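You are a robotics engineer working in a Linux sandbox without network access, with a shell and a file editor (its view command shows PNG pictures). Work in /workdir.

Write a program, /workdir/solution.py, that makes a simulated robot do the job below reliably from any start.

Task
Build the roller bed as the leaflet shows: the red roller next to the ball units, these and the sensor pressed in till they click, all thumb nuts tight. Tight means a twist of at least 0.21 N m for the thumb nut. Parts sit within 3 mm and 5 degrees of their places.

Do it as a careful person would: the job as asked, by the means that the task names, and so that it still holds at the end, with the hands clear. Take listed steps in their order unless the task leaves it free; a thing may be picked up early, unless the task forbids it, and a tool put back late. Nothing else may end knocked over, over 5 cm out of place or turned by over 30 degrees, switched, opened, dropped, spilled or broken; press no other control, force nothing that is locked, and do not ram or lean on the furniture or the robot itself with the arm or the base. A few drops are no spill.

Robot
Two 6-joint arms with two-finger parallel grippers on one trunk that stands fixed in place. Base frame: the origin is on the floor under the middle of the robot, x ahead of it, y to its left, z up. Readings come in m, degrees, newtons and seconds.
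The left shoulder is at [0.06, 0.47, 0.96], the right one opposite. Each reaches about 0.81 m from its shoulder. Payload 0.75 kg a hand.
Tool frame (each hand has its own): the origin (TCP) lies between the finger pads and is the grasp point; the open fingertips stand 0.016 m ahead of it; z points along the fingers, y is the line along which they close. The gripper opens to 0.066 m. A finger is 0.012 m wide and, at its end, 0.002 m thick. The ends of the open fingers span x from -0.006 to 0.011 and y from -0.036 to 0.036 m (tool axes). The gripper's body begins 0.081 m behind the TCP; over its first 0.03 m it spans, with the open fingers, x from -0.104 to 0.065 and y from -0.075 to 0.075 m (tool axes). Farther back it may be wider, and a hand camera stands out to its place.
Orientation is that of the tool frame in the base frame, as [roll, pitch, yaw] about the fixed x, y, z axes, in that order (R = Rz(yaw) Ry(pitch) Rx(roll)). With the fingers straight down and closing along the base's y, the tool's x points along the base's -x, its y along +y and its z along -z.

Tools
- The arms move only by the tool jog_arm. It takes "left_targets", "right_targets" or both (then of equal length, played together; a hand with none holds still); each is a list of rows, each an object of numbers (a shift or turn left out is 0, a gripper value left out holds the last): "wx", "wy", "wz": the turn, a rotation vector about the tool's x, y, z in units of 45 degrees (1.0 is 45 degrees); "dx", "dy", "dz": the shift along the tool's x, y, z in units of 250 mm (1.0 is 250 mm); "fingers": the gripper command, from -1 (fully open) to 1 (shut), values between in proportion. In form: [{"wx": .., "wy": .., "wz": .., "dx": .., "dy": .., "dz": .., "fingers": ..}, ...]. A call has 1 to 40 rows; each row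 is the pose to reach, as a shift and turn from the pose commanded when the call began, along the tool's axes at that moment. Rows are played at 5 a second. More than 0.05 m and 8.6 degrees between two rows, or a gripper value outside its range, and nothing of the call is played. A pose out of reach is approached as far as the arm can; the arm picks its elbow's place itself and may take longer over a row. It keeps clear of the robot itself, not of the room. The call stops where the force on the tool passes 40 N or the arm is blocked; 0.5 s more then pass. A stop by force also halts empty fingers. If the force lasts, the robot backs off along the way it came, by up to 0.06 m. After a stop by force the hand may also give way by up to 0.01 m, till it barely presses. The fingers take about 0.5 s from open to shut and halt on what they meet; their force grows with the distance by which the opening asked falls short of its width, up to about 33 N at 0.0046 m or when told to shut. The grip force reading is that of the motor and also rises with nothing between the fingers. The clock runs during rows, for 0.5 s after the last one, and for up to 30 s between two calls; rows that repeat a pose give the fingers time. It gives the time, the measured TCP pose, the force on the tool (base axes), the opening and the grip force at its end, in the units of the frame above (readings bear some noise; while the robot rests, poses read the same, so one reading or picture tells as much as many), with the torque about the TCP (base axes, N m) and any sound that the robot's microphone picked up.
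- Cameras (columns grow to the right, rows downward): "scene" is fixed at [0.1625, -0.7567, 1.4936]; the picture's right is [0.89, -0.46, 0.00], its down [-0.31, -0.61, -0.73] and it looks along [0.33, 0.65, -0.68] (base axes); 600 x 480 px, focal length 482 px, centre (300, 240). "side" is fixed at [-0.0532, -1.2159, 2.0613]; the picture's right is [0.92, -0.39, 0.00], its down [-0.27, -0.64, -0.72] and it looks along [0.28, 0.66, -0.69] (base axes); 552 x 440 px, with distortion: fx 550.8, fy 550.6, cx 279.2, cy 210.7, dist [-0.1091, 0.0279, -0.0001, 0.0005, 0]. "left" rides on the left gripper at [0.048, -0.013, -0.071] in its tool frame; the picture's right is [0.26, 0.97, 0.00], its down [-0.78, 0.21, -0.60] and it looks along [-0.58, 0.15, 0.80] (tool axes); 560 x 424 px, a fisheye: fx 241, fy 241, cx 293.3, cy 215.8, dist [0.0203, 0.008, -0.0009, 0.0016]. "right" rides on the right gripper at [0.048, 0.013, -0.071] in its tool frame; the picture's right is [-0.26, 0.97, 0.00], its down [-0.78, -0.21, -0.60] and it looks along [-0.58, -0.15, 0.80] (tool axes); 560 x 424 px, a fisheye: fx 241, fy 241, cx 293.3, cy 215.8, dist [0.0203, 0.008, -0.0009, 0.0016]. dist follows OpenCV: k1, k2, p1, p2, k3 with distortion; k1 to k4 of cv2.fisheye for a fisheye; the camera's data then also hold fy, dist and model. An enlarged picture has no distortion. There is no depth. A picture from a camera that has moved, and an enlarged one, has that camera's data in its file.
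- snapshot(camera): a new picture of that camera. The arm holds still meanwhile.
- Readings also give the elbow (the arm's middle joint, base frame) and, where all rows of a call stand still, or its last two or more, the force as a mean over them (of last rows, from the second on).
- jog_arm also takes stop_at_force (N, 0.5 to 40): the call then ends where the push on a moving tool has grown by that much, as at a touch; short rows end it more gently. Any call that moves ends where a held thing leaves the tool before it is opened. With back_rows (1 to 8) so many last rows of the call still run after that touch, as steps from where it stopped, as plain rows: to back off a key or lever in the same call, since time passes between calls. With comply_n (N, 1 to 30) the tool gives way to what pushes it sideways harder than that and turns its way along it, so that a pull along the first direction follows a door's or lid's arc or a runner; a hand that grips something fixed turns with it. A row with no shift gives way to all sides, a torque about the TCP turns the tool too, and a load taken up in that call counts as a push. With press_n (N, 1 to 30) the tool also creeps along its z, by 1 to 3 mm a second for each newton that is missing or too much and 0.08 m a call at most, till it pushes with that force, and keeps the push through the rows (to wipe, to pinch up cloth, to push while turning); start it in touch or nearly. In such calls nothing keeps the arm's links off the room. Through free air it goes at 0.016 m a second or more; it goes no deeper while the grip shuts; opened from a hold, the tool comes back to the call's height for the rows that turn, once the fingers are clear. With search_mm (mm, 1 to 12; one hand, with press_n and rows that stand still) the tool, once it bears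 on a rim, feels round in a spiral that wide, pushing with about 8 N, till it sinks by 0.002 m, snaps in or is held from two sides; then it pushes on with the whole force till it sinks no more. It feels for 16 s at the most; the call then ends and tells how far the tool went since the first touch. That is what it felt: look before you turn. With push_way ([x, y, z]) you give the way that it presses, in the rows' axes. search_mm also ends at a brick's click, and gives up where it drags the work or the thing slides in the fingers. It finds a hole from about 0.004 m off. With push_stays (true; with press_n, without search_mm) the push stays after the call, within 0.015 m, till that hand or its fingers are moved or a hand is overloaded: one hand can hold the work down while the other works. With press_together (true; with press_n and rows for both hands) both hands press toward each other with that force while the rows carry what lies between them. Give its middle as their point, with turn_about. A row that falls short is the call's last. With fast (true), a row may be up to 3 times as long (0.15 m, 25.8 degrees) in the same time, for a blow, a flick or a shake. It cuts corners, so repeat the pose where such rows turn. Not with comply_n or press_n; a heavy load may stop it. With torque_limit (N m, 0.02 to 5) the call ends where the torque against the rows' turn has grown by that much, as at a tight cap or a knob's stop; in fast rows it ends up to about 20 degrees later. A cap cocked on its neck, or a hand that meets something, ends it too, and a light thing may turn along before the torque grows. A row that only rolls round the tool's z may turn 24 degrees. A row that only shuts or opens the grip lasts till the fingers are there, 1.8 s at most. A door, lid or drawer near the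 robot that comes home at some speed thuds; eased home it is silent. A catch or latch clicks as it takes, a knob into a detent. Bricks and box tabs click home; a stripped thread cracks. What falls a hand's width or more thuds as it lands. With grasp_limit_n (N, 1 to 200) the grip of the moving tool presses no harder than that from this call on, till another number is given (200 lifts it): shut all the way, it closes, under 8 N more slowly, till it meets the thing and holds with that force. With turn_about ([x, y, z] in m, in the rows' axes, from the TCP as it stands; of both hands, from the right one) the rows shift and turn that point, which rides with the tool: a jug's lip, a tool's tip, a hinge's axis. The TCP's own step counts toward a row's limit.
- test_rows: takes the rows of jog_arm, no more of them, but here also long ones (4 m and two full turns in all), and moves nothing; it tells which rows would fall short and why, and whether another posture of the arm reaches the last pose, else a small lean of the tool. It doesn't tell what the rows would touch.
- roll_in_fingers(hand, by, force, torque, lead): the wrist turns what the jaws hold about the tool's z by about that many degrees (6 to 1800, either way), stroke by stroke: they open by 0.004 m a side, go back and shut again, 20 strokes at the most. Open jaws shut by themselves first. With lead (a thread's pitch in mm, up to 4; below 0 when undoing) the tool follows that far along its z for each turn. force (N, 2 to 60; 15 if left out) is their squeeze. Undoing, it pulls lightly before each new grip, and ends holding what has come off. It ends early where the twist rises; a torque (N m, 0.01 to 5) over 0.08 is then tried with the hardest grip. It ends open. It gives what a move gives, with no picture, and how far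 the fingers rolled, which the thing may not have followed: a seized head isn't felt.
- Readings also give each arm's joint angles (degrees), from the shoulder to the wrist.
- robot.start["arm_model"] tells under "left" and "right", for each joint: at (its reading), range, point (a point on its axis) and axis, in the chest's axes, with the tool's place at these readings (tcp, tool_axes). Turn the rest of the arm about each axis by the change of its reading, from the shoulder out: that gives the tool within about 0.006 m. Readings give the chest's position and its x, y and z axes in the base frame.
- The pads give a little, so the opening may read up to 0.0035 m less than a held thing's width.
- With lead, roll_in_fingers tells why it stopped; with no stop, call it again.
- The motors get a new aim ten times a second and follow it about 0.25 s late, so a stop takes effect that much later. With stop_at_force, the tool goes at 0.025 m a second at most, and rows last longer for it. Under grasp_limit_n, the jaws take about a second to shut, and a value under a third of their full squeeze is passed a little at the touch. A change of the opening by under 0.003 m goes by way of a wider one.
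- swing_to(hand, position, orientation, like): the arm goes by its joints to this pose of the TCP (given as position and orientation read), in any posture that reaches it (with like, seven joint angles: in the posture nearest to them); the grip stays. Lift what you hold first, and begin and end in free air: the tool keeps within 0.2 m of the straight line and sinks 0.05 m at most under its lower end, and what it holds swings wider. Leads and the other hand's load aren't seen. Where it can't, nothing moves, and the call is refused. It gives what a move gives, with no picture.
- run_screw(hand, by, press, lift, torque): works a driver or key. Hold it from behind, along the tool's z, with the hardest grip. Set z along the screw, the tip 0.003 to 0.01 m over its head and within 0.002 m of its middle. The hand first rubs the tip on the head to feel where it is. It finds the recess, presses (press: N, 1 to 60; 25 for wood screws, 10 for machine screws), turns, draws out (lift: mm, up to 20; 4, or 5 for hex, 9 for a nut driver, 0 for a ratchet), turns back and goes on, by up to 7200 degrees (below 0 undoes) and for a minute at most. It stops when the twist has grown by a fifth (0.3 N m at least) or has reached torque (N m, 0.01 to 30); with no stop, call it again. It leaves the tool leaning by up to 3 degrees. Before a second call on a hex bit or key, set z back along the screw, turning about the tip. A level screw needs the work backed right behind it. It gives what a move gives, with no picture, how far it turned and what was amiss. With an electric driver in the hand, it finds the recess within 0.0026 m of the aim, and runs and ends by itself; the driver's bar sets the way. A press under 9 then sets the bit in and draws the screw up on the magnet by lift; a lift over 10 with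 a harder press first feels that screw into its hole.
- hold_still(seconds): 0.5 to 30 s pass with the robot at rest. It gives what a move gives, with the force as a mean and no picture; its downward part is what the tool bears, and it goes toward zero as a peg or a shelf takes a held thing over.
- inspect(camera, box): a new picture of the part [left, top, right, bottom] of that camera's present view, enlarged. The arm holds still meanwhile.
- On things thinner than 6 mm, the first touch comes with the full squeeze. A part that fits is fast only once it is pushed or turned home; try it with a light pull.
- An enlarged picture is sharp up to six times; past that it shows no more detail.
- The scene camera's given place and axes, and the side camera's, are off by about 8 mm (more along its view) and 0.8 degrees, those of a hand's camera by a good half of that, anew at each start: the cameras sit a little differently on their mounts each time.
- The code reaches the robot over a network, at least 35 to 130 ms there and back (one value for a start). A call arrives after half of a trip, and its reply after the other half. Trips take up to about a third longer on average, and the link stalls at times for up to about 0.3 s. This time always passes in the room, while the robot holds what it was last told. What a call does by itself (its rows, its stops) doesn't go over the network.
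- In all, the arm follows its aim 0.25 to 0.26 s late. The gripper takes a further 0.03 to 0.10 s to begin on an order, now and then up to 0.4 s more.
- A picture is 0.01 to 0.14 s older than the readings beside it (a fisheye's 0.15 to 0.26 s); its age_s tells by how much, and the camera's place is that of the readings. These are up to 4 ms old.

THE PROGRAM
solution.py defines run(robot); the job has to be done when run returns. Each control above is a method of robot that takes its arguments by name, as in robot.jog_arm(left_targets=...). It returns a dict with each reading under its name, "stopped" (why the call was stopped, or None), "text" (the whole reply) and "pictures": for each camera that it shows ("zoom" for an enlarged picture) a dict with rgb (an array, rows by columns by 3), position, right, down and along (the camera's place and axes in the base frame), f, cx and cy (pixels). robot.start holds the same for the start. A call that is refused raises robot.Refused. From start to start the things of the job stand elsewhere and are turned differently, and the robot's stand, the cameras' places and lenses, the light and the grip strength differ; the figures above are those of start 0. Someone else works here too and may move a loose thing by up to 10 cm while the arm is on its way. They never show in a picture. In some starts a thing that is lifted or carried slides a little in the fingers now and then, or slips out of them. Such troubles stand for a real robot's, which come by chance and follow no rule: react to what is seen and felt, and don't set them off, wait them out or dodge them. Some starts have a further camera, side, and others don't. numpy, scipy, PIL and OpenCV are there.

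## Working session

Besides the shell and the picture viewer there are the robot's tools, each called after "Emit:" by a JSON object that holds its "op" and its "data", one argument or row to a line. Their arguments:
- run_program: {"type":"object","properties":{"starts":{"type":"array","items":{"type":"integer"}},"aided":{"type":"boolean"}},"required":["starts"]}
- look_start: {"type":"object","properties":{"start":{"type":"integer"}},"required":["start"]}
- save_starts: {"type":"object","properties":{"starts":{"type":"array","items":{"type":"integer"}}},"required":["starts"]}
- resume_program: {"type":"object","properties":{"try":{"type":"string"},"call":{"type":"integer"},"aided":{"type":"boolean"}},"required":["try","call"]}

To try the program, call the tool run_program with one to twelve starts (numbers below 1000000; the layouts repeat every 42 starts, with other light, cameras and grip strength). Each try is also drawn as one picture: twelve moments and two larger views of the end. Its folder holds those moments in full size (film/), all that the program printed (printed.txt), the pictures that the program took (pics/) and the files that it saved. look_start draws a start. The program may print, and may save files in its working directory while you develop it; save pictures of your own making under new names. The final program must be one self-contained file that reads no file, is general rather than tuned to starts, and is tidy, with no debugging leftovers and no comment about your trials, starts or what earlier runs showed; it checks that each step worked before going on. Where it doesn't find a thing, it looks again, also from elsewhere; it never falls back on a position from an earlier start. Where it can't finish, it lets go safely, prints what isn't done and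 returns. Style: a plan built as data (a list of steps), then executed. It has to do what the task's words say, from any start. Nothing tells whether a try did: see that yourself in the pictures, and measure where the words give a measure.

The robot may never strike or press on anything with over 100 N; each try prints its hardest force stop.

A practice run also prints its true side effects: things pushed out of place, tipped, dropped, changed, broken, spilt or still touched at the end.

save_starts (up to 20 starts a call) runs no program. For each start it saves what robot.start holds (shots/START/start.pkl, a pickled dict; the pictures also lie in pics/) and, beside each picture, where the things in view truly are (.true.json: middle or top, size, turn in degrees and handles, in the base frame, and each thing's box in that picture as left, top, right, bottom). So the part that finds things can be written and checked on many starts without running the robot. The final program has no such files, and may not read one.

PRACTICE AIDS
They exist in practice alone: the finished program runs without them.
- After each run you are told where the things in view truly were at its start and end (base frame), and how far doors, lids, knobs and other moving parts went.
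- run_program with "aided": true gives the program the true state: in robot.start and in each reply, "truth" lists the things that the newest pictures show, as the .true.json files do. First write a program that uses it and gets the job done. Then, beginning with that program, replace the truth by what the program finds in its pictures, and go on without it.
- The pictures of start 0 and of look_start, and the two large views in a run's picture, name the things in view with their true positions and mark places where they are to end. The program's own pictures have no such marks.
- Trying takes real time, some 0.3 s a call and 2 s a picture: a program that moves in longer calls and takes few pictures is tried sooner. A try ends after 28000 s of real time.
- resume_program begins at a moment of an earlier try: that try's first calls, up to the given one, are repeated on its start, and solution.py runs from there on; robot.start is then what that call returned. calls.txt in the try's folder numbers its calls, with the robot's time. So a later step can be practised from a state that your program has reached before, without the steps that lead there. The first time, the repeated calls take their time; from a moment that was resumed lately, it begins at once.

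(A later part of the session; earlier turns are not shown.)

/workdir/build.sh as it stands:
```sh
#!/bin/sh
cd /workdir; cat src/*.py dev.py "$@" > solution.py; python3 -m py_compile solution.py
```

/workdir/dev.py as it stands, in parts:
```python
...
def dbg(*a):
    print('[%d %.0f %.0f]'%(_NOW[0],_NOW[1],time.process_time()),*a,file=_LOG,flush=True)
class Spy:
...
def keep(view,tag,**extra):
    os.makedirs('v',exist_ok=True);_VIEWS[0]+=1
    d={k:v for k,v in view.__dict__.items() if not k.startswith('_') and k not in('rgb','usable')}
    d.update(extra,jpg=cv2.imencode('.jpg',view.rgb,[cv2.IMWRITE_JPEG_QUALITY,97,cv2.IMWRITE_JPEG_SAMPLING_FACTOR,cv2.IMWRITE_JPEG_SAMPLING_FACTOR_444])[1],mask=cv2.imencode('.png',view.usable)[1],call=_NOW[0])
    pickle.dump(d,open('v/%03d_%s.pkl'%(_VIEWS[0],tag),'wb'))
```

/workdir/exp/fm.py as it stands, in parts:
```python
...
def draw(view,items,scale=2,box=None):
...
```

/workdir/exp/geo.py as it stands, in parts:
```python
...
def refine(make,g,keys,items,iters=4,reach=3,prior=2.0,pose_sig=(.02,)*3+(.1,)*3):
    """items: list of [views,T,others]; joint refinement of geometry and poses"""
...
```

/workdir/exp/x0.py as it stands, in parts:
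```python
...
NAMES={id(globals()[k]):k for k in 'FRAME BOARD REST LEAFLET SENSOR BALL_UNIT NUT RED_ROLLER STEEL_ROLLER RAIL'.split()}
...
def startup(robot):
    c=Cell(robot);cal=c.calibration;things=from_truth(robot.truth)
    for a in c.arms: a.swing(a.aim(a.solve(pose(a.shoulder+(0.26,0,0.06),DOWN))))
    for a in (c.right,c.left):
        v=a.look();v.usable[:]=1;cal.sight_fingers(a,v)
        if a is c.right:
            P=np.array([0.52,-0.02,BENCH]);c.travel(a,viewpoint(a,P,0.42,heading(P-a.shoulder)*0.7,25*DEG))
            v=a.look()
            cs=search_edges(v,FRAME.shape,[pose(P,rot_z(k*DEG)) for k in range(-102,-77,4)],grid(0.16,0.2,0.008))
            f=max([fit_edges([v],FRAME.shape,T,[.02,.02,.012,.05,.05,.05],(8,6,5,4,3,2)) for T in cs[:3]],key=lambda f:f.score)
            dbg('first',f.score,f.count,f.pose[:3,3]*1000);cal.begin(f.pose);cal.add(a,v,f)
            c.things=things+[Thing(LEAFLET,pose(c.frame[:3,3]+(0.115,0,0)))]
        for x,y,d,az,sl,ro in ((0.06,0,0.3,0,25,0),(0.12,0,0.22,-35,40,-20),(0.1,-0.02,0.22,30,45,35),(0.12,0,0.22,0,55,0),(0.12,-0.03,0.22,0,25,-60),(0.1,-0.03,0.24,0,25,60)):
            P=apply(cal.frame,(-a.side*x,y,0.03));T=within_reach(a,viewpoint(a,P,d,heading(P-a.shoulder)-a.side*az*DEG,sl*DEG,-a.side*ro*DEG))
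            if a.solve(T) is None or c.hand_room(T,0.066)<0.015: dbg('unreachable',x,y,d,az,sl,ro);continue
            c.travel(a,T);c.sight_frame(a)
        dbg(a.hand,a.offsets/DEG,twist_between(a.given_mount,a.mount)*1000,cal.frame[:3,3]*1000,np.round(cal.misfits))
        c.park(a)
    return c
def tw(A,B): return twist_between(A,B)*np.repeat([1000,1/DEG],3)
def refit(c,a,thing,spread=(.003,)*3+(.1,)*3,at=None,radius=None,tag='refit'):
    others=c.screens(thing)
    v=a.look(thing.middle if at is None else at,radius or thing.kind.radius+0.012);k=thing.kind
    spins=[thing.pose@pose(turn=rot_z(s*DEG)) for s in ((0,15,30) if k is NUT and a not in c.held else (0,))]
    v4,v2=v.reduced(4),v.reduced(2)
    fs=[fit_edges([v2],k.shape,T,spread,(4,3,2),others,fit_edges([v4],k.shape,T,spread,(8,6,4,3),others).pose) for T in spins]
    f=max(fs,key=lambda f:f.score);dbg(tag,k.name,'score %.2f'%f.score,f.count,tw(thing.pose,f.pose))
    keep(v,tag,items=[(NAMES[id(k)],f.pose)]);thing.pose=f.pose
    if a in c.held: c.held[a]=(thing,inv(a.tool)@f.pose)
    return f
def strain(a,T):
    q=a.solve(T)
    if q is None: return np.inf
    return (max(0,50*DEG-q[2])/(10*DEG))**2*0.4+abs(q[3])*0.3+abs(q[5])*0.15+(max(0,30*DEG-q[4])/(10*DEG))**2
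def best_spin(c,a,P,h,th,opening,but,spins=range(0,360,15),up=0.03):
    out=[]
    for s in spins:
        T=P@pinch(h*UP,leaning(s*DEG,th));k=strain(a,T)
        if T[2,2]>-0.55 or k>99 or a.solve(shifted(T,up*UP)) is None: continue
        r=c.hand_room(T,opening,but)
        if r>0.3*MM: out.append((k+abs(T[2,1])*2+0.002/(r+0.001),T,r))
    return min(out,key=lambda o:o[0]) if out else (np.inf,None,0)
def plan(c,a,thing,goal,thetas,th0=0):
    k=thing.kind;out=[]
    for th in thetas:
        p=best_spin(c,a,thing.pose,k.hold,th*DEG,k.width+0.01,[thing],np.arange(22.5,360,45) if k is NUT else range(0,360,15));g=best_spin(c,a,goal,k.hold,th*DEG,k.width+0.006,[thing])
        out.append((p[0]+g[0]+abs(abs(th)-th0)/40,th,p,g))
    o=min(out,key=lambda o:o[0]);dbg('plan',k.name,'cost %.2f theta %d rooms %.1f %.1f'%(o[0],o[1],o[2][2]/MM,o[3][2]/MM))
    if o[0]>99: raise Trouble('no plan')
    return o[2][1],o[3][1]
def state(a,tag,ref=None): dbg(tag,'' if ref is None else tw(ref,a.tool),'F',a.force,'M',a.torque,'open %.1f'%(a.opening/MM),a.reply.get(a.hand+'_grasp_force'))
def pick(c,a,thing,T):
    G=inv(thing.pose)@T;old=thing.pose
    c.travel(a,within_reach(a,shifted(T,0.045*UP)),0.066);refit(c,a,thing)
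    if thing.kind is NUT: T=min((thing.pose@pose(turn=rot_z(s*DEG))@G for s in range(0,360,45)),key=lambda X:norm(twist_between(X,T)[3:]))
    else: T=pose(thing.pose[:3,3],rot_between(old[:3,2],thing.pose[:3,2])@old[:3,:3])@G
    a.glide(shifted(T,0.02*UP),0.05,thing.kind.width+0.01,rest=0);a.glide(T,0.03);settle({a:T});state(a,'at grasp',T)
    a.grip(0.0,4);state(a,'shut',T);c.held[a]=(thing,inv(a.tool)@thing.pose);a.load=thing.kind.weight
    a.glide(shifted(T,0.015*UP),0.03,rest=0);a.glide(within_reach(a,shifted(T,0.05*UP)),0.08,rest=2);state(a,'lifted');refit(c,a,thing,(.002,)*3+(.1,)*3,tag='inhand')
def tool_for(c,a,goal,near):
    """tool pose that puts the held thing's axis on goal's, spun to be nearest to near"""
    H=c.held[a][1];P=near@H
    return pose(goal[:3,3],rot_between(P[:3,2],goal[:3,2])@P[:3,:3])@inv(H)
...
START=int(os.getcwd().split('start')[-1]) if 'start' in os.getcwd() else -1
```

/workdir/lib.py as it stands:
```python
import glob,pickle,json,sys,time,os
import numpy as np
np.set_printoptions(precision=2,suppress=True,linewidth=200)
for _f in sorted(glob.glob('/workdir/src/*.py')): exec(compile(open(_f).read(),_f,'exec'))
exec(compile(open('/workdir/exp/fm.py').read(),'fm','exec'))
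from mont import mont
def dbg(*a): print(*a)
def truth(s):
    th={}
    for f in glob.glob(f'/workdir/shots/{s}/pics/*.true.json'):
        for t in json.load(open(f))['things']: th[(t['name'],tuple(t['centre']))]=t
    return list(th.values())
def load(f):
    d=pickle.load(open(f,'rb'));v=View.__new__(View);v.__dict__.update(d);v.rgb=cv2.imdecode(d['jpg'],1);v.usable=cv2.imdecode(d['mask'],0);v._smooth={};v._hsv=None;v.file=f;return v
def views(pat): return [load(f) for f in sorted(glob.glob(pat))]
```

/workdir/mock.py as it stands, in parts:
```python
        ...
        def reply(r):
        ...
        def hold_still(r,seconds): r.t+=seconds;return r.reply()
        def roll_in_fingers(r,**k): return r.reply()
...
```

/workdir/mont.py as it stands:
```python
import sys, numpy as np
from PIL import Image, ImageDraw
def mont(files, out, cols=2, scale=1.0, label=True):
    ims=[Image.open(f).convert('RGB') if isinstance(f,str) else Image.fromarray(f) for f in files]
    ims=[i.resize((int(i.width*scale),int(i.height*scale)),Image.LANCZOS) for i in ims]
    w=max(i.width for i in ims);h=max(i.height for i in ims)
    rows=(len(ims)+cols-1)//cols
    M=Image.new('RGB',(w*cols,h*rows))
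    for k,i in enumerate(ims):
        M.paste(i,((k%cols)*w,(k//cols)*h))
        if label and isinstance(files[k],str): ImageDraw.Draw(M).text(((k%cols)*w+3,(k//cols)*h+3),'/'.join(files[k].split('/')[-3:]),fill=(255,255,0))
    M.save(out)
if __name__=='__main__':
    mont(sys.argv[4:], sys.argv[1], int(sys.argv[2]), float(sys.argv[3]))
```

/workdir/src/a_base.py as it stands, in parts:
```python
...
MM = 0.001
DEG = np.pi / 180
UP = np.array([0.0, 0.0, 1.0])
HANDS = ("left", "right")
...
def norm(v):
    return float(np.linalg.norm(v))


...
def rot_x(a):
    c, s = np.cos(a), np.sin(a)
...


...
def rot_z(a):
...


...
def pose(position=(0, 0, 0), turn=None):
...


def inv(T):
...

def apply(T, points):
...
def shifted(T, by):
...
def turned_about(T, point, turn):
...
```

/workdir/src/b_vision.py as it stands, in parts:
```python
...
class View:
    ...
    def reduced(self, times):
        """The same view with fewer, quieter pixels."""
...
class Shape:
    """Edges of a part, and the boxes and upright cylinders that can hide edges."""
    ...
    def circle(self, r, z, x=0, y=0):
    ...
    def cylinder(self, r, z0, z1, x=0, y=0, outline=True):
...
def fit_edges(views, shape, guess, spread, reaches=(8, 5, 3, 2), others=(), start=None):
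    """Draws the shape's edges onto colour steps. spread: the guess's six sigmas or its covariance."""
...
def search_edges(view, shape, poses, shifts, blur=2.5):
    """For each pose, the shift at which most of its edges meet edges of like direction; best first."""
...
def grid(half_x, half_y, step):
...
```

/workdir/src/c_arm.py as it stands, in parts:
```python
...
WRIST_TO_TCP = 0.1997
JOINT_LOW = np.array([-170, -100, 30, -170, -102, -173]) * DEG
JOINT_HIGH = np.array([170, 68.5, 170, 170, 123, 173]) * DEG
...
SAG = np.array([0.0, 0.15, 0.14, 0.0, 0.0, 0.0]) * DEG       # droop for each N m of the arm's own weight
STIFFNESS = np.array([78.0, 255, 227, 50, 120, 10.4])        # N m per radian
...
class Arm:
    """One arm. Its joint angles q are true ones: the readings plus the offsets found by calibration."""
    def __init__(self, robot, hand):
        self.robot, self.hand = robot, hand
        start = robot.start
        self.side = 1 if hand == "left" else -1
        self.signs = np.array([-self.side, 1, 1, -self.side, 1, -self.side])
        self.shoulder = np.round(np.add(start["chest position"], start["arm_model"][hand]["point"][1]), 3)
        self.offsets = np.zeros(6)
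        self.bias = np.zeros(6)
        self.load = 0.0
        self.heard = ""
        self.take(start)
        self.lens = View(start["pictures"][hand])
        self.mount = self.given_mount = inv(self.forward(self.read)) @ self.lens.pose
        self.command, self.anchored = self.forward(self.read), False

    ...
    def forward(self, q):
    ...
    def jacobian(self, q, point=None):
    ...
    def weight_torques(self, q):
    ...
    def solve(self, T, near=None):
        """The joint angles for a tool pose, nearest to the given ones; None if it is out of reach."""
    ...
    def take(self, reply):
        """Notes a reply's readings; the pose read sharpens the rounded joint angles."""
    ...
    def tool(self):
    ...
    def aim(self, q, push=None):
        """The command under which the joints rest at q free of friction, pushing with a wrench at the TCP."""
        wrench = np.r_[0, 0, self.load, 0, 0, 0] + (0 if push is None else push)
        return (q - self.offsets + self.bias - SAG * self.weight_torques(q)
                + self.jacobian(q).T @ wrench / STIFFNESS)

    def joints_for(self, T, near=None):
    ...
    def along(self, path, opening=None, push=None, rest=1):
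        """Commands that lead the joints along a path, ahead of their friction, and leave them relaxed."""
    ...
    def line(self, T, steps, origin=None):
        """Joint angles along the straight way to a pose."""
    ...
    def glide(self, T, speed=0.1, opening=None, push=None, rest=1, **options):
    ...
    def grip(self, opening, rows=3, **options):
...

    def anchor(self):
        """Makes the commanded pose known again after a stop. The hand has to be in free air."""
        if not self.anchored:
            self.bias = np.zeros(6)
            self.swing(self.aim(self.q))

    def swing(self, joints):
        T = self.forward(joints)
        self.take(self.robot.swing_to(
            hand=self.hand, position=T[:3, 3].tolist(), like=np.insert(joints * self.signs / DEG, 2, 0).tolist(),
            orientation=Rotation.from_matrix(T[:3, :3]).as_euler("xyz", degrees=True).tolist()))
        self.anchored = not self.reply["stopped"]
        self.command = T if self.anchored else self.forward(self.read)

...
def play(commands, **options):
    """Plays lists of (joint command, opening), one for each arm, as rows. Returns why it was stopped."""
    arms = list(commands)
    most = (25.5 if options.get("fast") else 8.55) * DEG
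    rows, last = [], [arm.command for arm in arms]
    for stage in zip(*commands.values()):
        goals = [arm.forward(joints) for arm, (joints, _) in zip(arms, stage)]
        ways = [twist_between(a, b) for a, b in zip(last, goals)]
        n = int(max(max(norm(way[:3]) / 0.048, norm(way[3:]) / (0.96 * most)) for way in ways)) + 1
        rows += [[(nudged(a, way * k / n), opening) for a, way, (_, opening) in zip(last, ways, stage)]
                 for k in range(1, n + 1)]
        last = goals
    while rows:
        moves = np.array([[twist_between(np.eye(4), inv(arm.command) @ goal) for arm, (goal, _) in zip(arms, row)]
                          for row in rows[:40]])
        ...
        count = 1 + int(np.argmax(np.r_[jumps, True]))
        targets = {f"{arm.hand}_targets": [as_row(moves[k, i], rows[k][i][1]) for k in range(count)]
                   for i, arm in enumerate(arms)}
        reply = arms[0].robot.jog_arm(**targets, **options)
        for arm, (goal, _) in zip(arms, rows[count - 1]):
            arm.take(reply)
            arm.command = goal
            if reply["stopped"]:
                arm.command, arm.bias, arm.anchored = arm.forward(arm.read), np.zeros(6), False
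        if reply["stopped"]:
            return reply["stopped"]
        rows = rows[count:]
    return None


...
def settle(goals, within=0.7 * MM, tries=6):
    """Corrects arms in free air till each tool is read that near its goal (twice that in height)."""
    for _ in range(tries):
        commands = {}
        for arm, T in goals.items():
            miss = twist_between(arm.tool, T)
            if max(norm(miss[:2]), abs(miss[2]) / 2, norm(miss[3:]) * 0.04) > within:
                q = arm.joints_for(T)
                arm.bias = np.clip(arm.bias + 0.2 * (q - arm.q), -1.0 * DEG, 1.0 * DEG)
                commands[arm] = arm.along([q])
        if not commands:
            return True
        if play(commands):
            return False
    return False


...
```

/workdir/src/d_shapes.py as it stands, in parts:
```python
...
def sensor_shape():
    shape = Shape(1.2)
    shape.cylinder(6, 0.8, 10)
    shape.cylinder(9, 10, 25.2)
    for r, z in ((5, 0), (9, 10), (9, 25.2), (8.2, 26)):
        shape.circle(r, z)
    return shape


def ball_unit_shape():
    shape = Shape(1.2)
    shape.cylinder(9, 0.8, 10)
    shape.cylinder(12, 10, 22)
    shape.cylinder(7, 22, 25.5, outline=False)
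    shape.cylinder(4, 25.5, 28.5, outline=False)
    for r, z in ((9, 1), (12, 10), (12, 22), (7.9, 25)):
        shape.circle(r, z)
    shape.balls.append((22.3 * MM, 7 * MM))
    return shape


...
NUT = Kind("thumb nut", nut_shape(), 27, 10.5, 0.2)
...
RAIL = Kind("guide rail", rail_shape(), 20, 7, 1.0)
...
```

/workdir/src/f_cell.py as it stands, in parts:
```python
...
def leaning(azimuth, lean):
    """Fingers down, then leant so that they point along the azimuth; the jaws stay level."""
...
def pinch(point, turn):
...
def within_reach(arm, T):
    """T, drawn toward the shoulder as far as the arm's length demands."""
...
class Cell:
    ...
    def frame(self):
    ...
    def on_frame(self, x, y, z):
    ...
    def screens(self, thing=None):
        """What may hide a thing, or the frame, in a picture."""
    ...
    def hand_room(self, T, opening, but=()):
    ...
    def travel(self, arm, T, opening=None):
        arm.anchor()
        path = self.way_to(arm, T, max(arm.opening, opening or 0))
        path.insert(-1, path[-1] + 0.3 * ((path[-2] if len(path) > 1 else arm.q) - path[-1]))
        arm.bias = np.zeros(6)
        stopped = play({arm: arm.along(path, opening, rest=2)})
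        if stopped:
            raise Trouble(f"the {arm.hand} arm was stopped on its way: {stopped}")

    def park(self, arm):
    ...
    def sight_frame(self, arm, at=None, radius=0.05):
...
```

```bash
cd /workdir && cat > exp/a7.py <<'EOF'
from lib import *
L=pickle.load(open('runs/011_start0/log.pkl','rb'))
class R: start=pickle.load(open('shots/0/start.pkl','rb'))
for p in (0,1):
  res={}
  for h in HANDS:
    a=Arm(R,h)
    X=[l for l in L if l['pose']==p and l['hand']==h]
    d=np.array([(l['aim']-l['got'])/DEG for l in X]);t=np.array([l['tau'] for l in X])
    implied=-t/STIFFNESS/DEG-d   # actual command - my aim
    print(p,h,'mean',implied.mean(0),'sd',implied.std(0))
    E=np.array([a.jacobian(l['q'])@((i-implied.mean(0))*DEG) for l,i in zip(X,implied)])*np.repeat([1000,1/DEG],3)
    print('   cart sd',E.std(0),'lag1',[round(np.corrcoef(E[1:60,k],E[:59,k])[0,1],2) for k in range(6)]);res[h]=E
    if h=='left':
        print(np.c_[d[:14,[0,2,4]],t[:14,[0,2,4]],d[-14:,[0,2,4]],t[-14:,[0,2,4]]])
  print('corr between arms',[round(np.corrcoef(res['left'][:60,k],res['right'][:60,k])[0,1],2) for k in range(6)])
EOF
./py exp/a7.py
```

```text
0 left mean [-0.02  1.05  0.23 -0.04  0.17  0.  ] sd [0.18 0.32 0.27 0.14 0.35 0.17]
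   cart sd [2.61 1.55 3.08 0.12 0.77 0.25] lag1 [np.float64(0.23), np.float64(0.09), np.float64(0.21), np.float64(-0.02), np.float64(0.25), np.float64(0.06)]
[[ 0.02 -0.56  0.01  0.17 -0.67 -0.29  0.04 -0.04  0.02 -0.35 -0.72 -0.65]
 [ 0.01 -0.64  0.12 -0.12  0.33 -0.09  0.02  0.15 -0.05  0.4  -1.23 -0.65]
 [ 0.04 -0.53 -0.21  0.19  1.97  1.01  0.2  -0.37 -0.01 -0.1   0.64 -0.41]
 [ 0.01 -0.33 -0.23 -0.01  1.11  0.4  -0.15  0.21 -0.15  0.03 -2.46 -1.71]
 [ 0.03 -0.46  0.06  0.07  0.66  0.08  0.12 -0.38 -0.13 -0.14  2.44  1.4 ]
 [ 0.04 -0.66  0.35 -0.03 -0.04 -0.24 -0.19  0.27 -0.38  0.01 -2.49 -1.71]
 [ 0.04 -0.41 -0.17 -0.05  1.03  0.39  0.12 -0.55  0.1  -0.07  2.47  1.48]
 [ 0.04 -0.46 -0.14 -0.06  2.26  0.97 -0.2   0.4  -0.52  0.1  -2.58 -1.76]
 [ 0.01 -0.36 -0.01  0.01  0.68  0.14  0.09  0.22 -0.13 -0.16 -0.55  0.07]
 [ 0.02 -0.56  0.05 -0.03  1.46  0.65 -0.32 -0.7   0.08  0.16  0.82 -0.35]
 [ 0.02 -0.06 -0.48  0.17  1.07  0.53  0.29  0.22 -0.24  0.07 -0.89 -0.05]
 [ 0.03 -0.05 -0.28  0.18  0.66  0.13 -0.29 -0.22 -0.03  0.07  0.61 -0.43]
 [ 0.02 -0.47 -0.12 -0.12  0.74  0.08  0.12  0.65 -0.31 -0.14 -0.49  0.04]
 [ 0.03 -0.51  0.1  -0.14 -0.32 -0.22 -0.12 -0.09 -0.43  0.13 -0.2  -0.59]]
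0 right mean [ 0.01  1.06  0.24 -0.05  0.17 -0.07] sd [0.19 0.32 0.28 0.17 0.37 0.18]
   cart sd [2.63 1.82 3.11 0.15 0.78 0.23] lag1 [np.float64(0.17), np.float64(0.05), np.float64(0.08), np.float64(-0.02), np.float64(0.14), np.float64(-0.21)]
corr between arms [np.float64(0.19), np.float64(-0.04), np.float64(0.17), np.float64(-0.08), np.float64(0.2), np.float64(-0.09)]
1 left mean [ 0.05  1.54 -0.21 -0.05  0.46  0.08] sd [0.23 0.44 0.46 0.18 0.51 0.22]
   cart sd [3.15 2.79 7.02 0.18 1.1  0.31] lag1 [np.float64(0.02), np.float64(-0.11), np.float64(0.11), np.float64(0.11), np.float64(0.06), np.float64(0.04)]
[[-0.09 -0.39 -0.19  0.09  1.71  1.02 -0.04  0.03 -0.12 -0.2  -2.32 -1.58]
 [-0.09 -0.1  -0.55 -0.12  2.4   1.51  0.1  -0.   -0.5  -0.08  1.33  0.55]
 [-0.03 -0.3  -0.24  0.02  0.73  0.42  0.09  0.21 -0.28 -0.1   1.68  0.8 ]
 [-0.03 -0.41 -0.17 -0.11 -0.21 -0.02 -0.21  0.84 -0.98  0.1  -3.21 -2.65]
 [-0.04 -0.27 -0.66 -0.06  2.34  1.29  0.08  0.1  -0.46 -0.09  2.94  2.21]
 [-0.02 -0.15 -0.52  0.17  1.26  1.03 -0.14  0.72 -0.58 -0.19 -3.11 -2.56]
 [-0.02  0.27 -0.78 -0.62  0.35  0.4  -0.11  0.42 -0.67 -0.02  2.27  1.78]
 [-0.03  0.42 -0.53 -0.15  1.05  0.58 -0.16  0.8  -0.59  0.17 -2.74 -2.53]
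 [-0.01  0.36 -0.38  0.59 -2.08 -1.26  0.09  0.   -0.29 -0.27  0.94  0.86]
 [-0.03  0.24 -0.37 -0.4  -0.49 -0.27 -0.11  0.06 -0.54 -0.08  0.85 -0.23]
 [-0.03 -0.53  0.19  0.04 -1.52 -1.21  0.08  0.49 -0.5   0.02 -1.02 -0.26]
 [-0.03 -0.14 -0.62 -0.66  1.01  0.71 -0.08  0.61 -0.71 -0.04  0.46 -0.52]
 [-0.01 -0.02 -0.46  0.16  1.17  0.72  0.13  1.14 -0.87 -0.22 -0.38  0.1 ]
 [-0.03 -0.08 -0.65  0.26 -0.86 -0.4  -0.27  0.61 -0.88  0.42  0.97 -0.21]]
1 right mean [ 0.01  1.55 -0.17 -0.    0.45  0.05] sd [0.22 0.45 0.38 0.19 0.56 0.26]
   cart sd [3.32 2.63 7.47 0.19 1.19 0.31] lag1 [np.float64(0.05), np.float64(0.19), np.float64(0.16), np.float64(0.01), np.float64(0.1), np.float64(0.09)]
corr between arms [np.float64(0.12), np.float64(-0.17), np.float64(0.12), np.float64(-0.11), np.float64(0.09), np.float64(-0.13)]
```

```bash
cd /workdir && cat > exp/g3.py <<'EOF'
from lib import *
from exp.geo import refine
def G(g): return type('G',(),g)
def ball(g):
    g=G(g);s=Shape(1.2)
    s.cylinder(9,1,10);s.cylinder(12,10,g.z1);s.circle(12,10);s.circle(12,g.z1);s.circle(9,1);s.circle(g.tr,g.z2);s.balls.append((g.bz*MM,g.br*MM));s.cylinder(g.tr,g.z1,g.z2,outline=False);s.cylinder(4,25,28,outline=False);return s
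def sensor(g):
    g=G(g);s=Shape(1.2)
    s.cylinder(6,1,10);s.cylinder(9,10,g.z1);s.circle(9,10);s.circle(9,g.z1);s.circle(5,0);s.circle(g.tr,g.z2);s.circle(g.dr,g.z3);return s
def roller(g):
    g=G(g);s=Shape(2.5)
    s.cylinder(g.r,-g.h,g.h)
    for k in(-1,1): s.cylinder(g.ar,*sorted((k*g.h,k*76)));s.circle(g.r2,k*g.h);s.circle(g.ar-0.5,k*76);s.circle(g.cr,k*g.ch)
    return s
def one(r,s,n): return views(f'runs/{r}_start{s}/v/%03d*'%n)[0]
def init(v,S,T,half=0.012):
    c=search_edges(v.reduced(2),S,[T],grid(half,half,.0007),2)[0];f=fit_edges([v.reduced(2)],S,c,[.002,.002,.002,.01,.01,.01],(6,4,3,2));print('%.2f'%f.score,f.pose[:3,3]*1000);return [[v],f.pose,()]
g=dict(z1=22,tr=7.9,z2=25,bz=22.3,br=7);S=ball(g)
up=lambda v,z=None: pose((*v.items[-1][1][:2,3],v.items[-1][1][2,3] if z is None else z))
it=[init(v,S,up(v,z)) for v,z in ((one('010',16,20),.745),(one('010',16,27),.745),(one('010',16,21),None),(one('010',16,23),None),(one('010',16,26),.7636))]+[init(one('009',8,25),S,pose((.617,-.25,.739))),init(one('009',8,27),S,pose((.535,-.366,.739)),.003)]
g=refine(ball,g,list(g),it,5,5,pose_sig=(.002,)*3+(.01,)*3);ims=[draw(v[0],[(ball(g),T)],.8,(90,110,470,490)) for v,T,_ in it]
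g=dict(z1=25.2,tr=8.2,z2=26,dr=5,z3=26);it=[init(v,sensor(g),up(v,z)) for v,z in ((one('010',16,13),.745),(one('010',16,14),None),(one('010',16,19),None))]
g=refine(sensor,g,list(g),it,4,5,pose_sig=(.002,)*3+(.01,)*3);ims+=[draw(v[0],[(sensor(g),T)],.8,(90,110,470,490)) for v,T,_ in it[:1]]
mont(ims,'tmp/a.png',4)
EOF
./py exp/g3.py | grep -v '^[0-9] score'; ./lg 010 16 | head -16
```

```text
0.79 [ 499.3  -225.89  742.86]
0.81 [ 541.75 -337.86  743.18]
0.62 [ 494.89 -225.28  791.15]
0.72 [ 518.14 -121.06  795.38]
0.66 [ 517.39 -122.06  761.32]
0.60 [ 616.67 -251.96  736.46]
0.52 [ 533.94 -366.68  736.77]
z1=20.55(0.06) tr=8.00(0.01) z2=23.48(0.07) bz=20.46(0.43) br=7.34(0.22)
0.86 [ 520.22 -283.07  746.08]
0.90 [ 517.45 -281.07  790.66]
0.94 [ 481.23 -122.21  763.93]
z1=24.91(0.11) tr=7.99(0.02) z2=26.01(0.11) dr=4.96(0.01) z3=26.10(0.12)
[3 4 1] fingers right 0.9818214178085327 [2.65 -0.81 -1.19 -1.42 -1.7 4.35]
[5 8 2] first 0.7360687255859375 1074 [483.65 4.92 732.71]
[7 11 2] sight right doubt 4.0 score 0.77 n 862 [0]
[9 14 2] sight right doubt 4.9 score 0.71 n 858 [1]
[11 18 2] sight right doubt 3.1 score 0.75 n 798 [4]
[13 21 3] sight right doubt 2.1 score 0.67 n 811 [2]
[15 25 3] sight right doubt 2.1 score 0.68 n 1072 [2]
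[17 30 3] sight right doubt 1.8 score 0.70 n 1026 [1]
[17 30 3] right [-0 -0.09 -0.21 2.48 -0.55 1.01] [2.36 0.29 -1.39 -8.59 -0.6 1.68] [471.34 26.96 740.26] [2 6 3 23 2 1 1 1]
[19 35 3] fingers left 0.9741957187652588 [4.67 -0.15 -0.15 -2.34 -6.54 -3.11]
[21 38 4] sight left doubt 59.5 score 0.71 n 844 [0]
[23 42 4] sight left doubt 5.3 score 0.68 n 841 [0]
[25 46 4] sight left doubt 3.0 score 0.74 n 747 [1]
[27 49 4] sight left doubt 2.1 score 0.70 n 756 [2]
[29 53 5] sight left doubt 2.0 score 0.70 n 1061 [2]
[31 58 5] sight left doubt 1.8 score 0.68 n 1038 [1]
```

View /workdir/tmp/a.png

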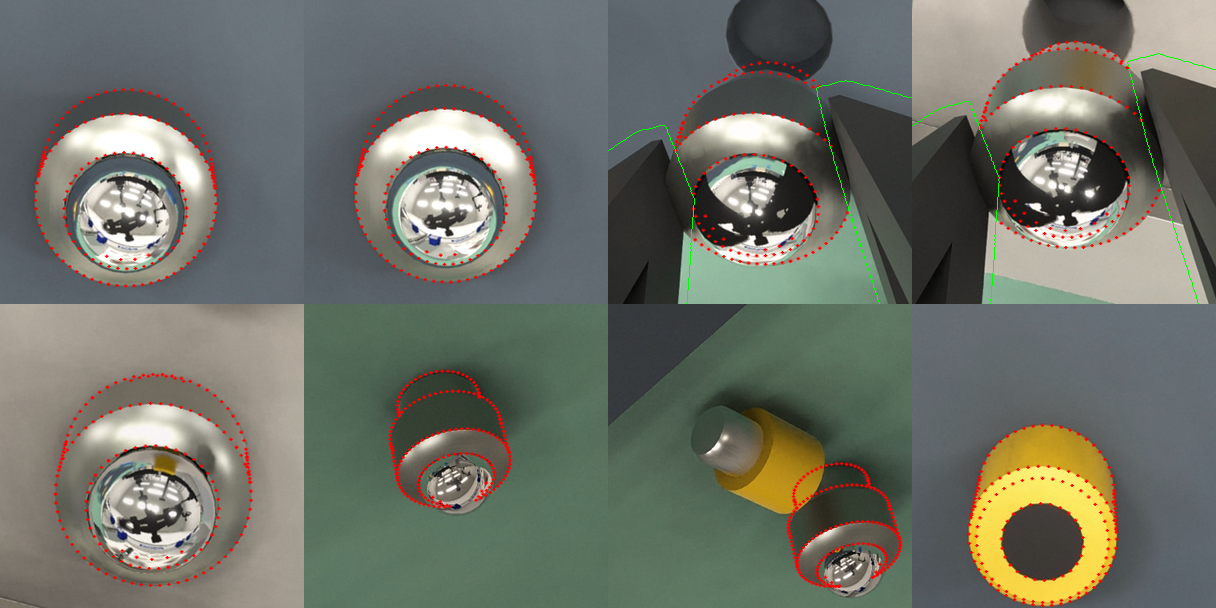

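```bash
cd /workdir && python3 - <<'EOF'
s=open('src/d_shapes.py').read()
s=s.replace('''    shape.cylinder(9, 10, 25.2)
    for r, z in ((5, 0), (9, 10), (9, 25.2), (8.2, 26)):''','''    shape.cylinder(9, 10, 25)
    for r, z in ((5, 0), (9, 10), (9, 25), (8, 26), (5, 26.1)):''')
s=s.replace('''    shape.cylinder(12, 10, 22)
    shape.cylinder(7, 22, 25.5, outline=False)
    shape.cylinder(4, 25.5, 28.5, outline=False)
    for r, z in ((9, 1), (12, 10), (12, 22), (7.9, 25)):
        shape.circle(r, z)
    shape.balls.append((22.3 * MM, 7 * MM))''','''    shape.cylinder(11.95, 10, 20.7)
    shape.cylinder(8, 20, 23.7, outline=False)
    shape.cylinder(3.6, 23, 28.5, outline=False)
    for r, z in ((8, 0), (11.95, 10), (11.95, 20.7), (8, 23.7)):
        shape.circle(r, z)
    shape.balls.append((23 * MM, 6.6 * MM))''')
open('src/d_shapes.py','w').write(s)
s=open('src/c_arm.py').read()
s=s.replace("        self.bias = np.zeros(6)\n        self.load","        self.drift = np.zeros(3)\n        self.load")
s=s.replace("(q - self.offsets + self.bias - SAG * self.weight_torques(q)\n                + self.jacobian(q).T @ wrench / STIFFNESS)","q - self.offsets - SAG * self.weight_torques(q) + self.jacobian(q).T @ wrench / STIFFNESS")
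s=s.replace("            self.bias = np.zeros(6)\n            self.swing","            self.swing")
s=s.replace("        self.anchored = not self.reply[\"stopped\"]\n","        self.anchored, self.drift = not self.reply[\"stopped\"], np.zeros(3)\n")
s=s.replace("goals = [arm.forward(joints) for","goals = [shifted(arm.forward(joints), arm.drift) for")
s=s.replace("arm.command, arm.bias, arm.anchored = arm.forward(arm.read), np.zeros(6), False","arm.command, arm.drift, arm.anchored = arm.forward(arm.read), np.zeros(3), False")
s=s.replace('''                q = arm.joints_for(T)
                arm.bias = np.clip(arm.bias + 0.2 * (q - arm.q), -1.0 * DEG, 1.0 * DEG)
                commands[arm] = arm.along([q])''','''                arm.learn(T)
                commands[arm] = arm.along([arm.joints_for(T)], rest=2)''')
s=s.replace('''    def anchor(self):''','''    def learn(self, T, gain=0.25):
        """Shifts later commands by a part of what the tool, in free air, is off this pose."""
        self.drift = np.clip(self.drift + gain * (T - self.tool)[:3, 3], -4 * MM, 4 * MM)

    def anchor(self):''')
open('src/c_arm.py','w').write(s)
s=open('src/f_cell.py').read()
s=s.replace("        arm.bias = np.zeros(6)\n","        arm.drift *= 0.5\n")
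open('src/f_cell.py','w').write(s)
s=open('exp/x0.py').read()
a=s.index('def refit');b=s.index('def strain')
s=s[:a]+'''def refit(c,a,thing,spread=(.002,)*3+(.03,)*3,at=None,radius=None,tag='refit',half=0.003):
    others=c.screens(thing)
    v=a.look(thing.middle if at is None else at,radius or thing.kind.radius+0.012+half);k=thing.kind
    spins=[thing.pose@pose(turn=rot_z(s*DEG)) for s in (range(-20,25,5) if k is NUT else (0,))]
    v2=v.reduced(2)
    fs=[fit_edges([v2],k.shape,T,spread,(6,4,3,2),others) for T in search_edges(v2,k.shape,spins,grid(half,half,0.0008))[:2]+[thing.pose]]
    f=max(fs,key=lambda f:f.score);dbg(tag,k.name,'score %.2f'%f.score,f.count,tw(thing.pose,f.pose))
    keep(v,tag,items=[(NAMES[id(k)],f.pose)]);thing.pose=f.pose
    if a in c.held: c.held[a]=(thing,inv(a.tool)@f.pose)
    return f
'''+s[b:]
s=s.replace("0.066);refit(c,a,thing)","0.066);refit(c,a,thing,half=0.012)")
s=s.replace("a.solve(shifted(T,up*UP)) is None","a.solve(shifted(T,up*UP)) is None or a.solve(T)[2]<35*DEG")
open('exp/x0.py','w').write(s)
EOF
cat > exp/x3.py <<'EOF'
def near(robot,name,p):
    ts=[t for t in robot.truth if name in t['name'] and norm(np.array(t['centre'])-p)<0.05];dbg('TRUTH',[(t['centre'],t['yaw'],t['tilt']) for t in ts])
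def nuts(c,robot,lean,studs):
    a=c.right;left=[t for t in c.things if t.kind is NUT]
    for (x,y) in studs:
        goal=lambda: pose(c.on_frame(x,y,72))
        for thing in left:
            try: P,G=plan(c,a,thing,goal(),[lean]);break
            except Trouble: pass
        left.remove(thing);pick(c,a,thing,P)
        c.travel(a,within_reach(a,shifted(tool_for(c,a,goal(),G),0.03*UP)));c.sight_frame(a);refit(c,a,thing,(.002,)*3+(.1,)*3,tag='inhand')
        T=tool_for(c,a,goal(),G);H=shifted(T,0.003*UP);a.glide(H,0.03);ok=settle({a:H},0.5*MM);state(a,'hover %s'%ok,T)
        keep(a.look(goal()[:3,3],0.025),'hover',items=[('FRAME',c.frame),(NAMES[id(thing.kind)],a.tool@c.held[a][1])])
        for z in (-4,-8):
            a.glide(shifted(T,z*MM*UP),0.01);state(a,'down %d'%z,T)
        refit(c,a,thing,tag='on');dbg('rel goal',tw(goal(),thing.pose));near(robot,'thumb',thing.middle)
        c.held.pop(a);ax=goal()[:3,3]
        def at(ang,dz): return a.solve(shifted(turned_about(T,ax,rot_z(ang*DEG)),dz*UP))
        def lim(s):
            g=0
            while abs(g)<70 and at(g+s*5,0) is not None and at(g+s*5,0)[2]>35*DEG: g+=s*5
            return g
        lo,hi=lim(-1),lim(1);dbg('range',lo,hi)
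        for i in range(10):
            dz=a.tool[2,3]-T[2,3] if i==0 else thing.pose[2,3]-ax[2];g0=0
            if i:
                g0=lo+(hi-lo)//45*45;play({a:a.along([at(g,dz) for g in np.linspace(lo,g0,20)])});a.grip(0.0)
            play({a:a.along([at(g,dz) for g in np.linspace(g0,lo,20)],push=np.r_[0,0,-3,0,0,0])});state(a,'turned',shifted(turned_about(T,ax,rot_z(lo*DEG)),0*UP))
            a.grip(0.036);refit(c,a,thing,tag='turned');dbg('rel goal',tw(goal(),thing.pose)[:3],thing.pose[:2,2]/DEG);near(robot,'thumb',thing.middle)
        if lean==0:
            a.glide(a.tool@pose((0.0038,0,0)));state(a,'centred')
            for i in range(3):
                r=robot.roll_in_fingers(hand=a.hand,by=1080,force=15,torque=0.3,lead=1.0);a.take(r);dbg([l for l in r['text'].split('\n') if not l.startswith(('right_','left_','chest'))]);state(a,'rolled',T)
                thing.pose[2,3]=a.tool[2,3]-T[2,3]+ax[2];refit(c,a,thing,tag='rolled');dbg('rel goal',tw(goal(),thing.pose)[:3]);near(robot,'thumb',thing.middle)
            a.anchored=False;a.command=a.forward(a.read)
        a.glide(within_reach(a,shifted(a.tool,0.05*UP)),0.05)
def rails(c,robot,skews,ys):
    for thing,skew,y in zip([t for t in c.things if t.kind is RAIL],skews,ys):
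        if thing.pose[1,0]>0: thing.pose=thing.pose@pose(turn=rot_z(np.pi))
        goal=lambda: c.frame@pose((0,y*MM,0.045))
        G={a:pinch(np.array([-a.side*0.125,0,0.008]),rot_x(skew*DEG)@leaning(0 if a.side>0 else np.pi,30*DEG)) for a in c.arms};T={};own={}
        hole={a:np.array([-a.side*0.15,0,0.014]) for a in c.arms}
        for a in c.arms:
            c.travel(a,shifted(thing.pose@G[a],0.05*UP),0.066);refit(c,a,thing,(.002,)*3+(.01,.01,.02),at=apply(thing.pose,hole[a]*0.9),radius=0.045,half=0.012);own[a]=thing.pose;T[a]=thing.pose@G[a];dbg('room',c.hand_room(T[a],0.032,[thing]))
        def both(Ts,n,opening=None,push=None): return play({a:a.along(a.line(Ts[a],n),opening,push,rest=2) for a in c.arms})
        both({a:T[a]@pose((0,0,-0.025)) for a in T},4,0.032);both(T,5);settle(T)
        play({a:[(a.aim(a.q),0.0)]*4 for a in c.arms})
        for a in c.arms: state(a,'shut',T[a]);c.held[a]=(thing,inv(a.tool)@own[a]);a.load=0.6
        both({a:shifted(T[a],0.09*UP) for a in T},8)
        def look():
            for a in c.arms:
                thing.pose=a.tool@c.held[a][1];H=dict(c.held);c.held={a:H[a]};refit(c,a,thing,(.003,)*3+(.05,.2,.03),at=apply(thing.pose,hole[a]*0.92),radius=0.04,tag='inhand');H[a]=c.held[a];c.held=H;state(a,'held');dbg('roll',thing.pose[:2,2]/DEG)
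            near(robot,'rail',thing.middle)
        look()
        both({a:shifted(goal()@G[a],0.04*UP) for a in T},16)
        for a in c.arms: c.sight_frame(a)
        look();robot.hold_still(seconds=15);look()
        def at(z):
            out={}
            for a in c.arms:
                X=goal()@G[a];h=hole[a]*(1,1,0);out[a]=shifted(X,apply(goal(),h)-apply(X@c.held[a][1],h)+z*MM*UP)
            return out
        both(at(30),3);dbg(settle(at(30),0.5*MM))
        for z in (30,24,18,8,0):
            if z<30: both(at(z),4)
            for a in c.arms: state(a,'down %d'%z,at(0)[a])
        look();c.held={}
        play({a:[(a.aim(a.q),0.035)]*3 for a in c.arms})
        for a in c.arms: a.load=0
        both({a:a.tool@pose((0,0,-0.06)) for a in c.arms},5)
        for a in c.arms: keep(a.look(),'after')
        near(robot,'rail',goal()[:3,3]);thing.pose=goal()
def run(robot):
    robot=Spy(robot);c=startup(robot)
    if START==16: nuts(c,robot,0,[(150,-72)])
    if START==58: nuts(c,robot,40,[(150,72)])
    if START==100: rails(c,robot,(20,0),(72,-72))
EOF
./build.sh exp/x0.py exp/x3.py && ./py mock.py 16 58 100; grep -h -E "plan|room|range" tmp/mock_start{16,58,100}/log.txt
```

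```text
16 ok time 203 calls 70 pics 34
58 ok time 208 calls 67 pics 31
100 ok time 169 calls 49 pics 43
[32 59 1] plan thumb nut cost 1.35 theta 0 rooms 1.0 15.6
[48 81 2] range -70 70
[32 59 2] plan thumb nut cost inf theta 40 rooms 0.0 14.7
[32 59 3] plan thumb nut cost 2.43 theta 40 rooms 5.2 14.7
[49 88 3] range -45 70
[34 64 3] room -0.0032726993711778007
[36 69 3] room -0.0032726993711778007
[65 124 4] room 0.002518911086754394
[67 128 4] room 0.002518911086754394
```

```bash
cd /workdir && cat > exp/a8.py <<'EOF'
from lib import *
F=pickle.load(open('exp/frames.pkl','rb'))
class R: start=pickle.load(open('shots/0/start.pkl','rb'))
A=[Arm(R,h) for h in HANDS]
for s in sorted(F,key=lambda s:-F[s][0,3])[:11]:
    T=pose((*F[s][:2,3],.74),rot_z(-np.pi/2));out=[]
    for x,lean in((.125,30),(.125,45),(.156,45),(.156,60)):
        o=[]
        for a in A:
            for psi in range(0,90):
                X=T@pinch(np.array([-a.side*x,.072,.088]),leaning((0 if a.side>0 else np.pi)+a.side*psi*DEG,lean*DEG))
                if norm(X[:3,3]-X[:3,2]*WRIST_TO_TCP-a.shoulder)<0.596: break
            o.append(psi)
        out.append(o)
    print(s,T[:2,3],out,'stud',[round(norm((apply(T,(-a.side*.15,.072,0))-a.shoulder)[:2]),3) for a in A])
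EOF
./py exp/a8.py
```

```text
6 [0.6  0.03] [[46, 89], [18, 28], [14, 21], [9, 13]] stud [0.68, 0.704]
1 [ 0.59 -0.04] [[89, 25], [24, 10], [18, 7], [10, 3]] stud [0.7, 0.659]
0 [ 0.58 -0.03] [[89, 26], [21, 10], [15, 7], [8, 3]] stud [0.692, 0.662]
10 [ 0.58 -0.08] [[89, 14], [31, 4], [22, 2], [12, 0]] stud [0.714, 0.64]
14 [0.58 0.01] [[30, 43], [11, 15], [7, 10], [3, 5]] stud [0.667, 0.679]
18 [0.58 0.02] [[26, 51], [9, 16], [6, 11], [2, 5]] stud [0.662, 0.682]
11 [0.53 0.04] [[0, 13], [0, 0], [0, 0], [0, 0]] stud [0.606, 0.652]
3 [0.5  0.08] [[0, 6], [0, 0], [0, 0], [0, 0]] stud [0.564, 0.646]
4 [ 0.49 -0.01] [[0, 0], [0, 0], [0, 0], [0, 0]] stud [0.599, 0.591]
12 [0.49 0.03] [[0, 0], [0, 0], [0, 0], [0, 0]] stud [0.577, 0.607]
13 [ 0.48 -0.03] [[0, 0], [0, 0], [0, 0], [0, 0]] stud [0.606, 0.568]
```

```bash
cd /workdir && python3 - <<'EOF'
s=open('exp/x3.py').read()
s=s.replace("def rails(c,robot,skews,ys):","def rails(c,robot,skews,ys,px):")
s=s.replace("np.array([-a.side*0.125,0,0.008]),rot_x(skew*DEG)@leaning(0 if a.side>0 else np.pi,30*DEG)","np.array([-a.side*px,0,0.011]),leaning((0 if a.side>0 else np.pi)+a.side*skew[a.side<0]*DEG,skew[2]*DEG)")
s=s.replace("0.032","0.044").replace("a.q),0.035)","a.q),0.046)")
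s=s.replace("    if START==100: rails(c,robot,(20,0),(72,-72))","    if START==6: rails(c,robot,((20,30,45),(0,0,35)),(72,-72),0.125)\n    if START==48: rails(c,robot,((16,23,45),(0,0,30)),(72,-72),0.155)")
s=s.replace("for a in c.arms: keep(a.look(),'after')","for a in c.arms: keep(a.look(),'after');c.park(a)")
open('exp/x3.py','w').write(s)
s=open('exp/x0.py').read()
s=s.replace("(0.115,0,0)","(0.15,0,0)")
open('exp/x0.py','w').write(s)
EOF
./build.sh exp/x0.py exp/x3.py && ./py mock.py 6 48; grep -h -E "plan|room|range" tmp/mock_start{6,48}/log.txt
```

```text
[34 64 1] room 0.005060303038032954
[36 70 1] room 0.005060303038032954Traceback (most recent call last):
  File "/workdir/mock.py", line 48, in <module>
    ns=space(s);r=make(ns,s);ns['run'](r);print(s,'ok time %.0f calls %d pics %d'%(r.t,r.n,r.pics))
                             ~~~~~~~~~^^^
  File "/workdir/solution.py", line 1247, in run
    if START==6: rails(c,robot,((20,30,45),(0,0,35)),(72,-72),0.125)
                 ~~~~~^^^^^^^^^^^^^^^^^^^^^^^^^^^^^^^^^^^^^^^^^^^^^^
  File "/workdir/solution.py", line 1235, in rails
    if z<30: both(at(z),4)
             ~~~~^^^^^^^^^
  File "/workdir/solution.py", line 1215, in both
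    def both(Ts,n,opening=None,push=None): return play({a:a.along(a.line(Ts[a],n),opening,push,rest=2) for a in c.arms})
                                                                  ~~~~~~^^^^^^^^^
  File "/workdir/solution.py", line 542, in line
    goal = self.joints_for(T, path[0])
  File "/workdir/solution.py", line 525, in joints_for
    raise Trouble(f"a pose is out of the {self.hand} arm's reach")
sol.Trouble: a pose is out of the left arm's reach
grep: tmp/mock_start48/log.txt: No such file or directory
```

```bash
cd /workdir && sed -i 's/JOINT_LOW = np.array(\[-170, -100, 30,/JOINT_LOW = np.array([-170, -100, 18,/' src/c_arm.py && sed -i 's/(20,30,45)/(22,31,45)/; s/(16,23,45)/(17,24,45)/' exp/x3.py && ./build.sh exp/x0.py exp/x3.py && ./py mock.py 6 48; grep -h -E "plan|room|range" tmp/mock_start{6,48}/log.txt; ./py -c "
import pickle;print(pickle.load(open('shots/0/start.pkl','rb'))['arm_model']['left']['range'])"
```

```text
6 ok time 182 calls 53 pics 43
48 ok time 181 calls 53 pics 43
[34 64 1] room 0.005060303038032954
[36 70 1] room 0.005060303038032954
[67 128 2] room 0.005322443306868374
[69 133 2] room 0.005322443306868374
[34 64 3] room 0.005060303038032954
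[36 70 3] room 0.005060303038032954
[67 128 3] room 0.005518911086754397
[69 132 3] room 0.005518911086754397
[[-175.0, 175.0], [-104.0, 70.0], [0.0, 0.0], [2.0, 178.0], [-175.0, 175.0], [-105.0, 126.0], [-175.0, 175.0]]
```

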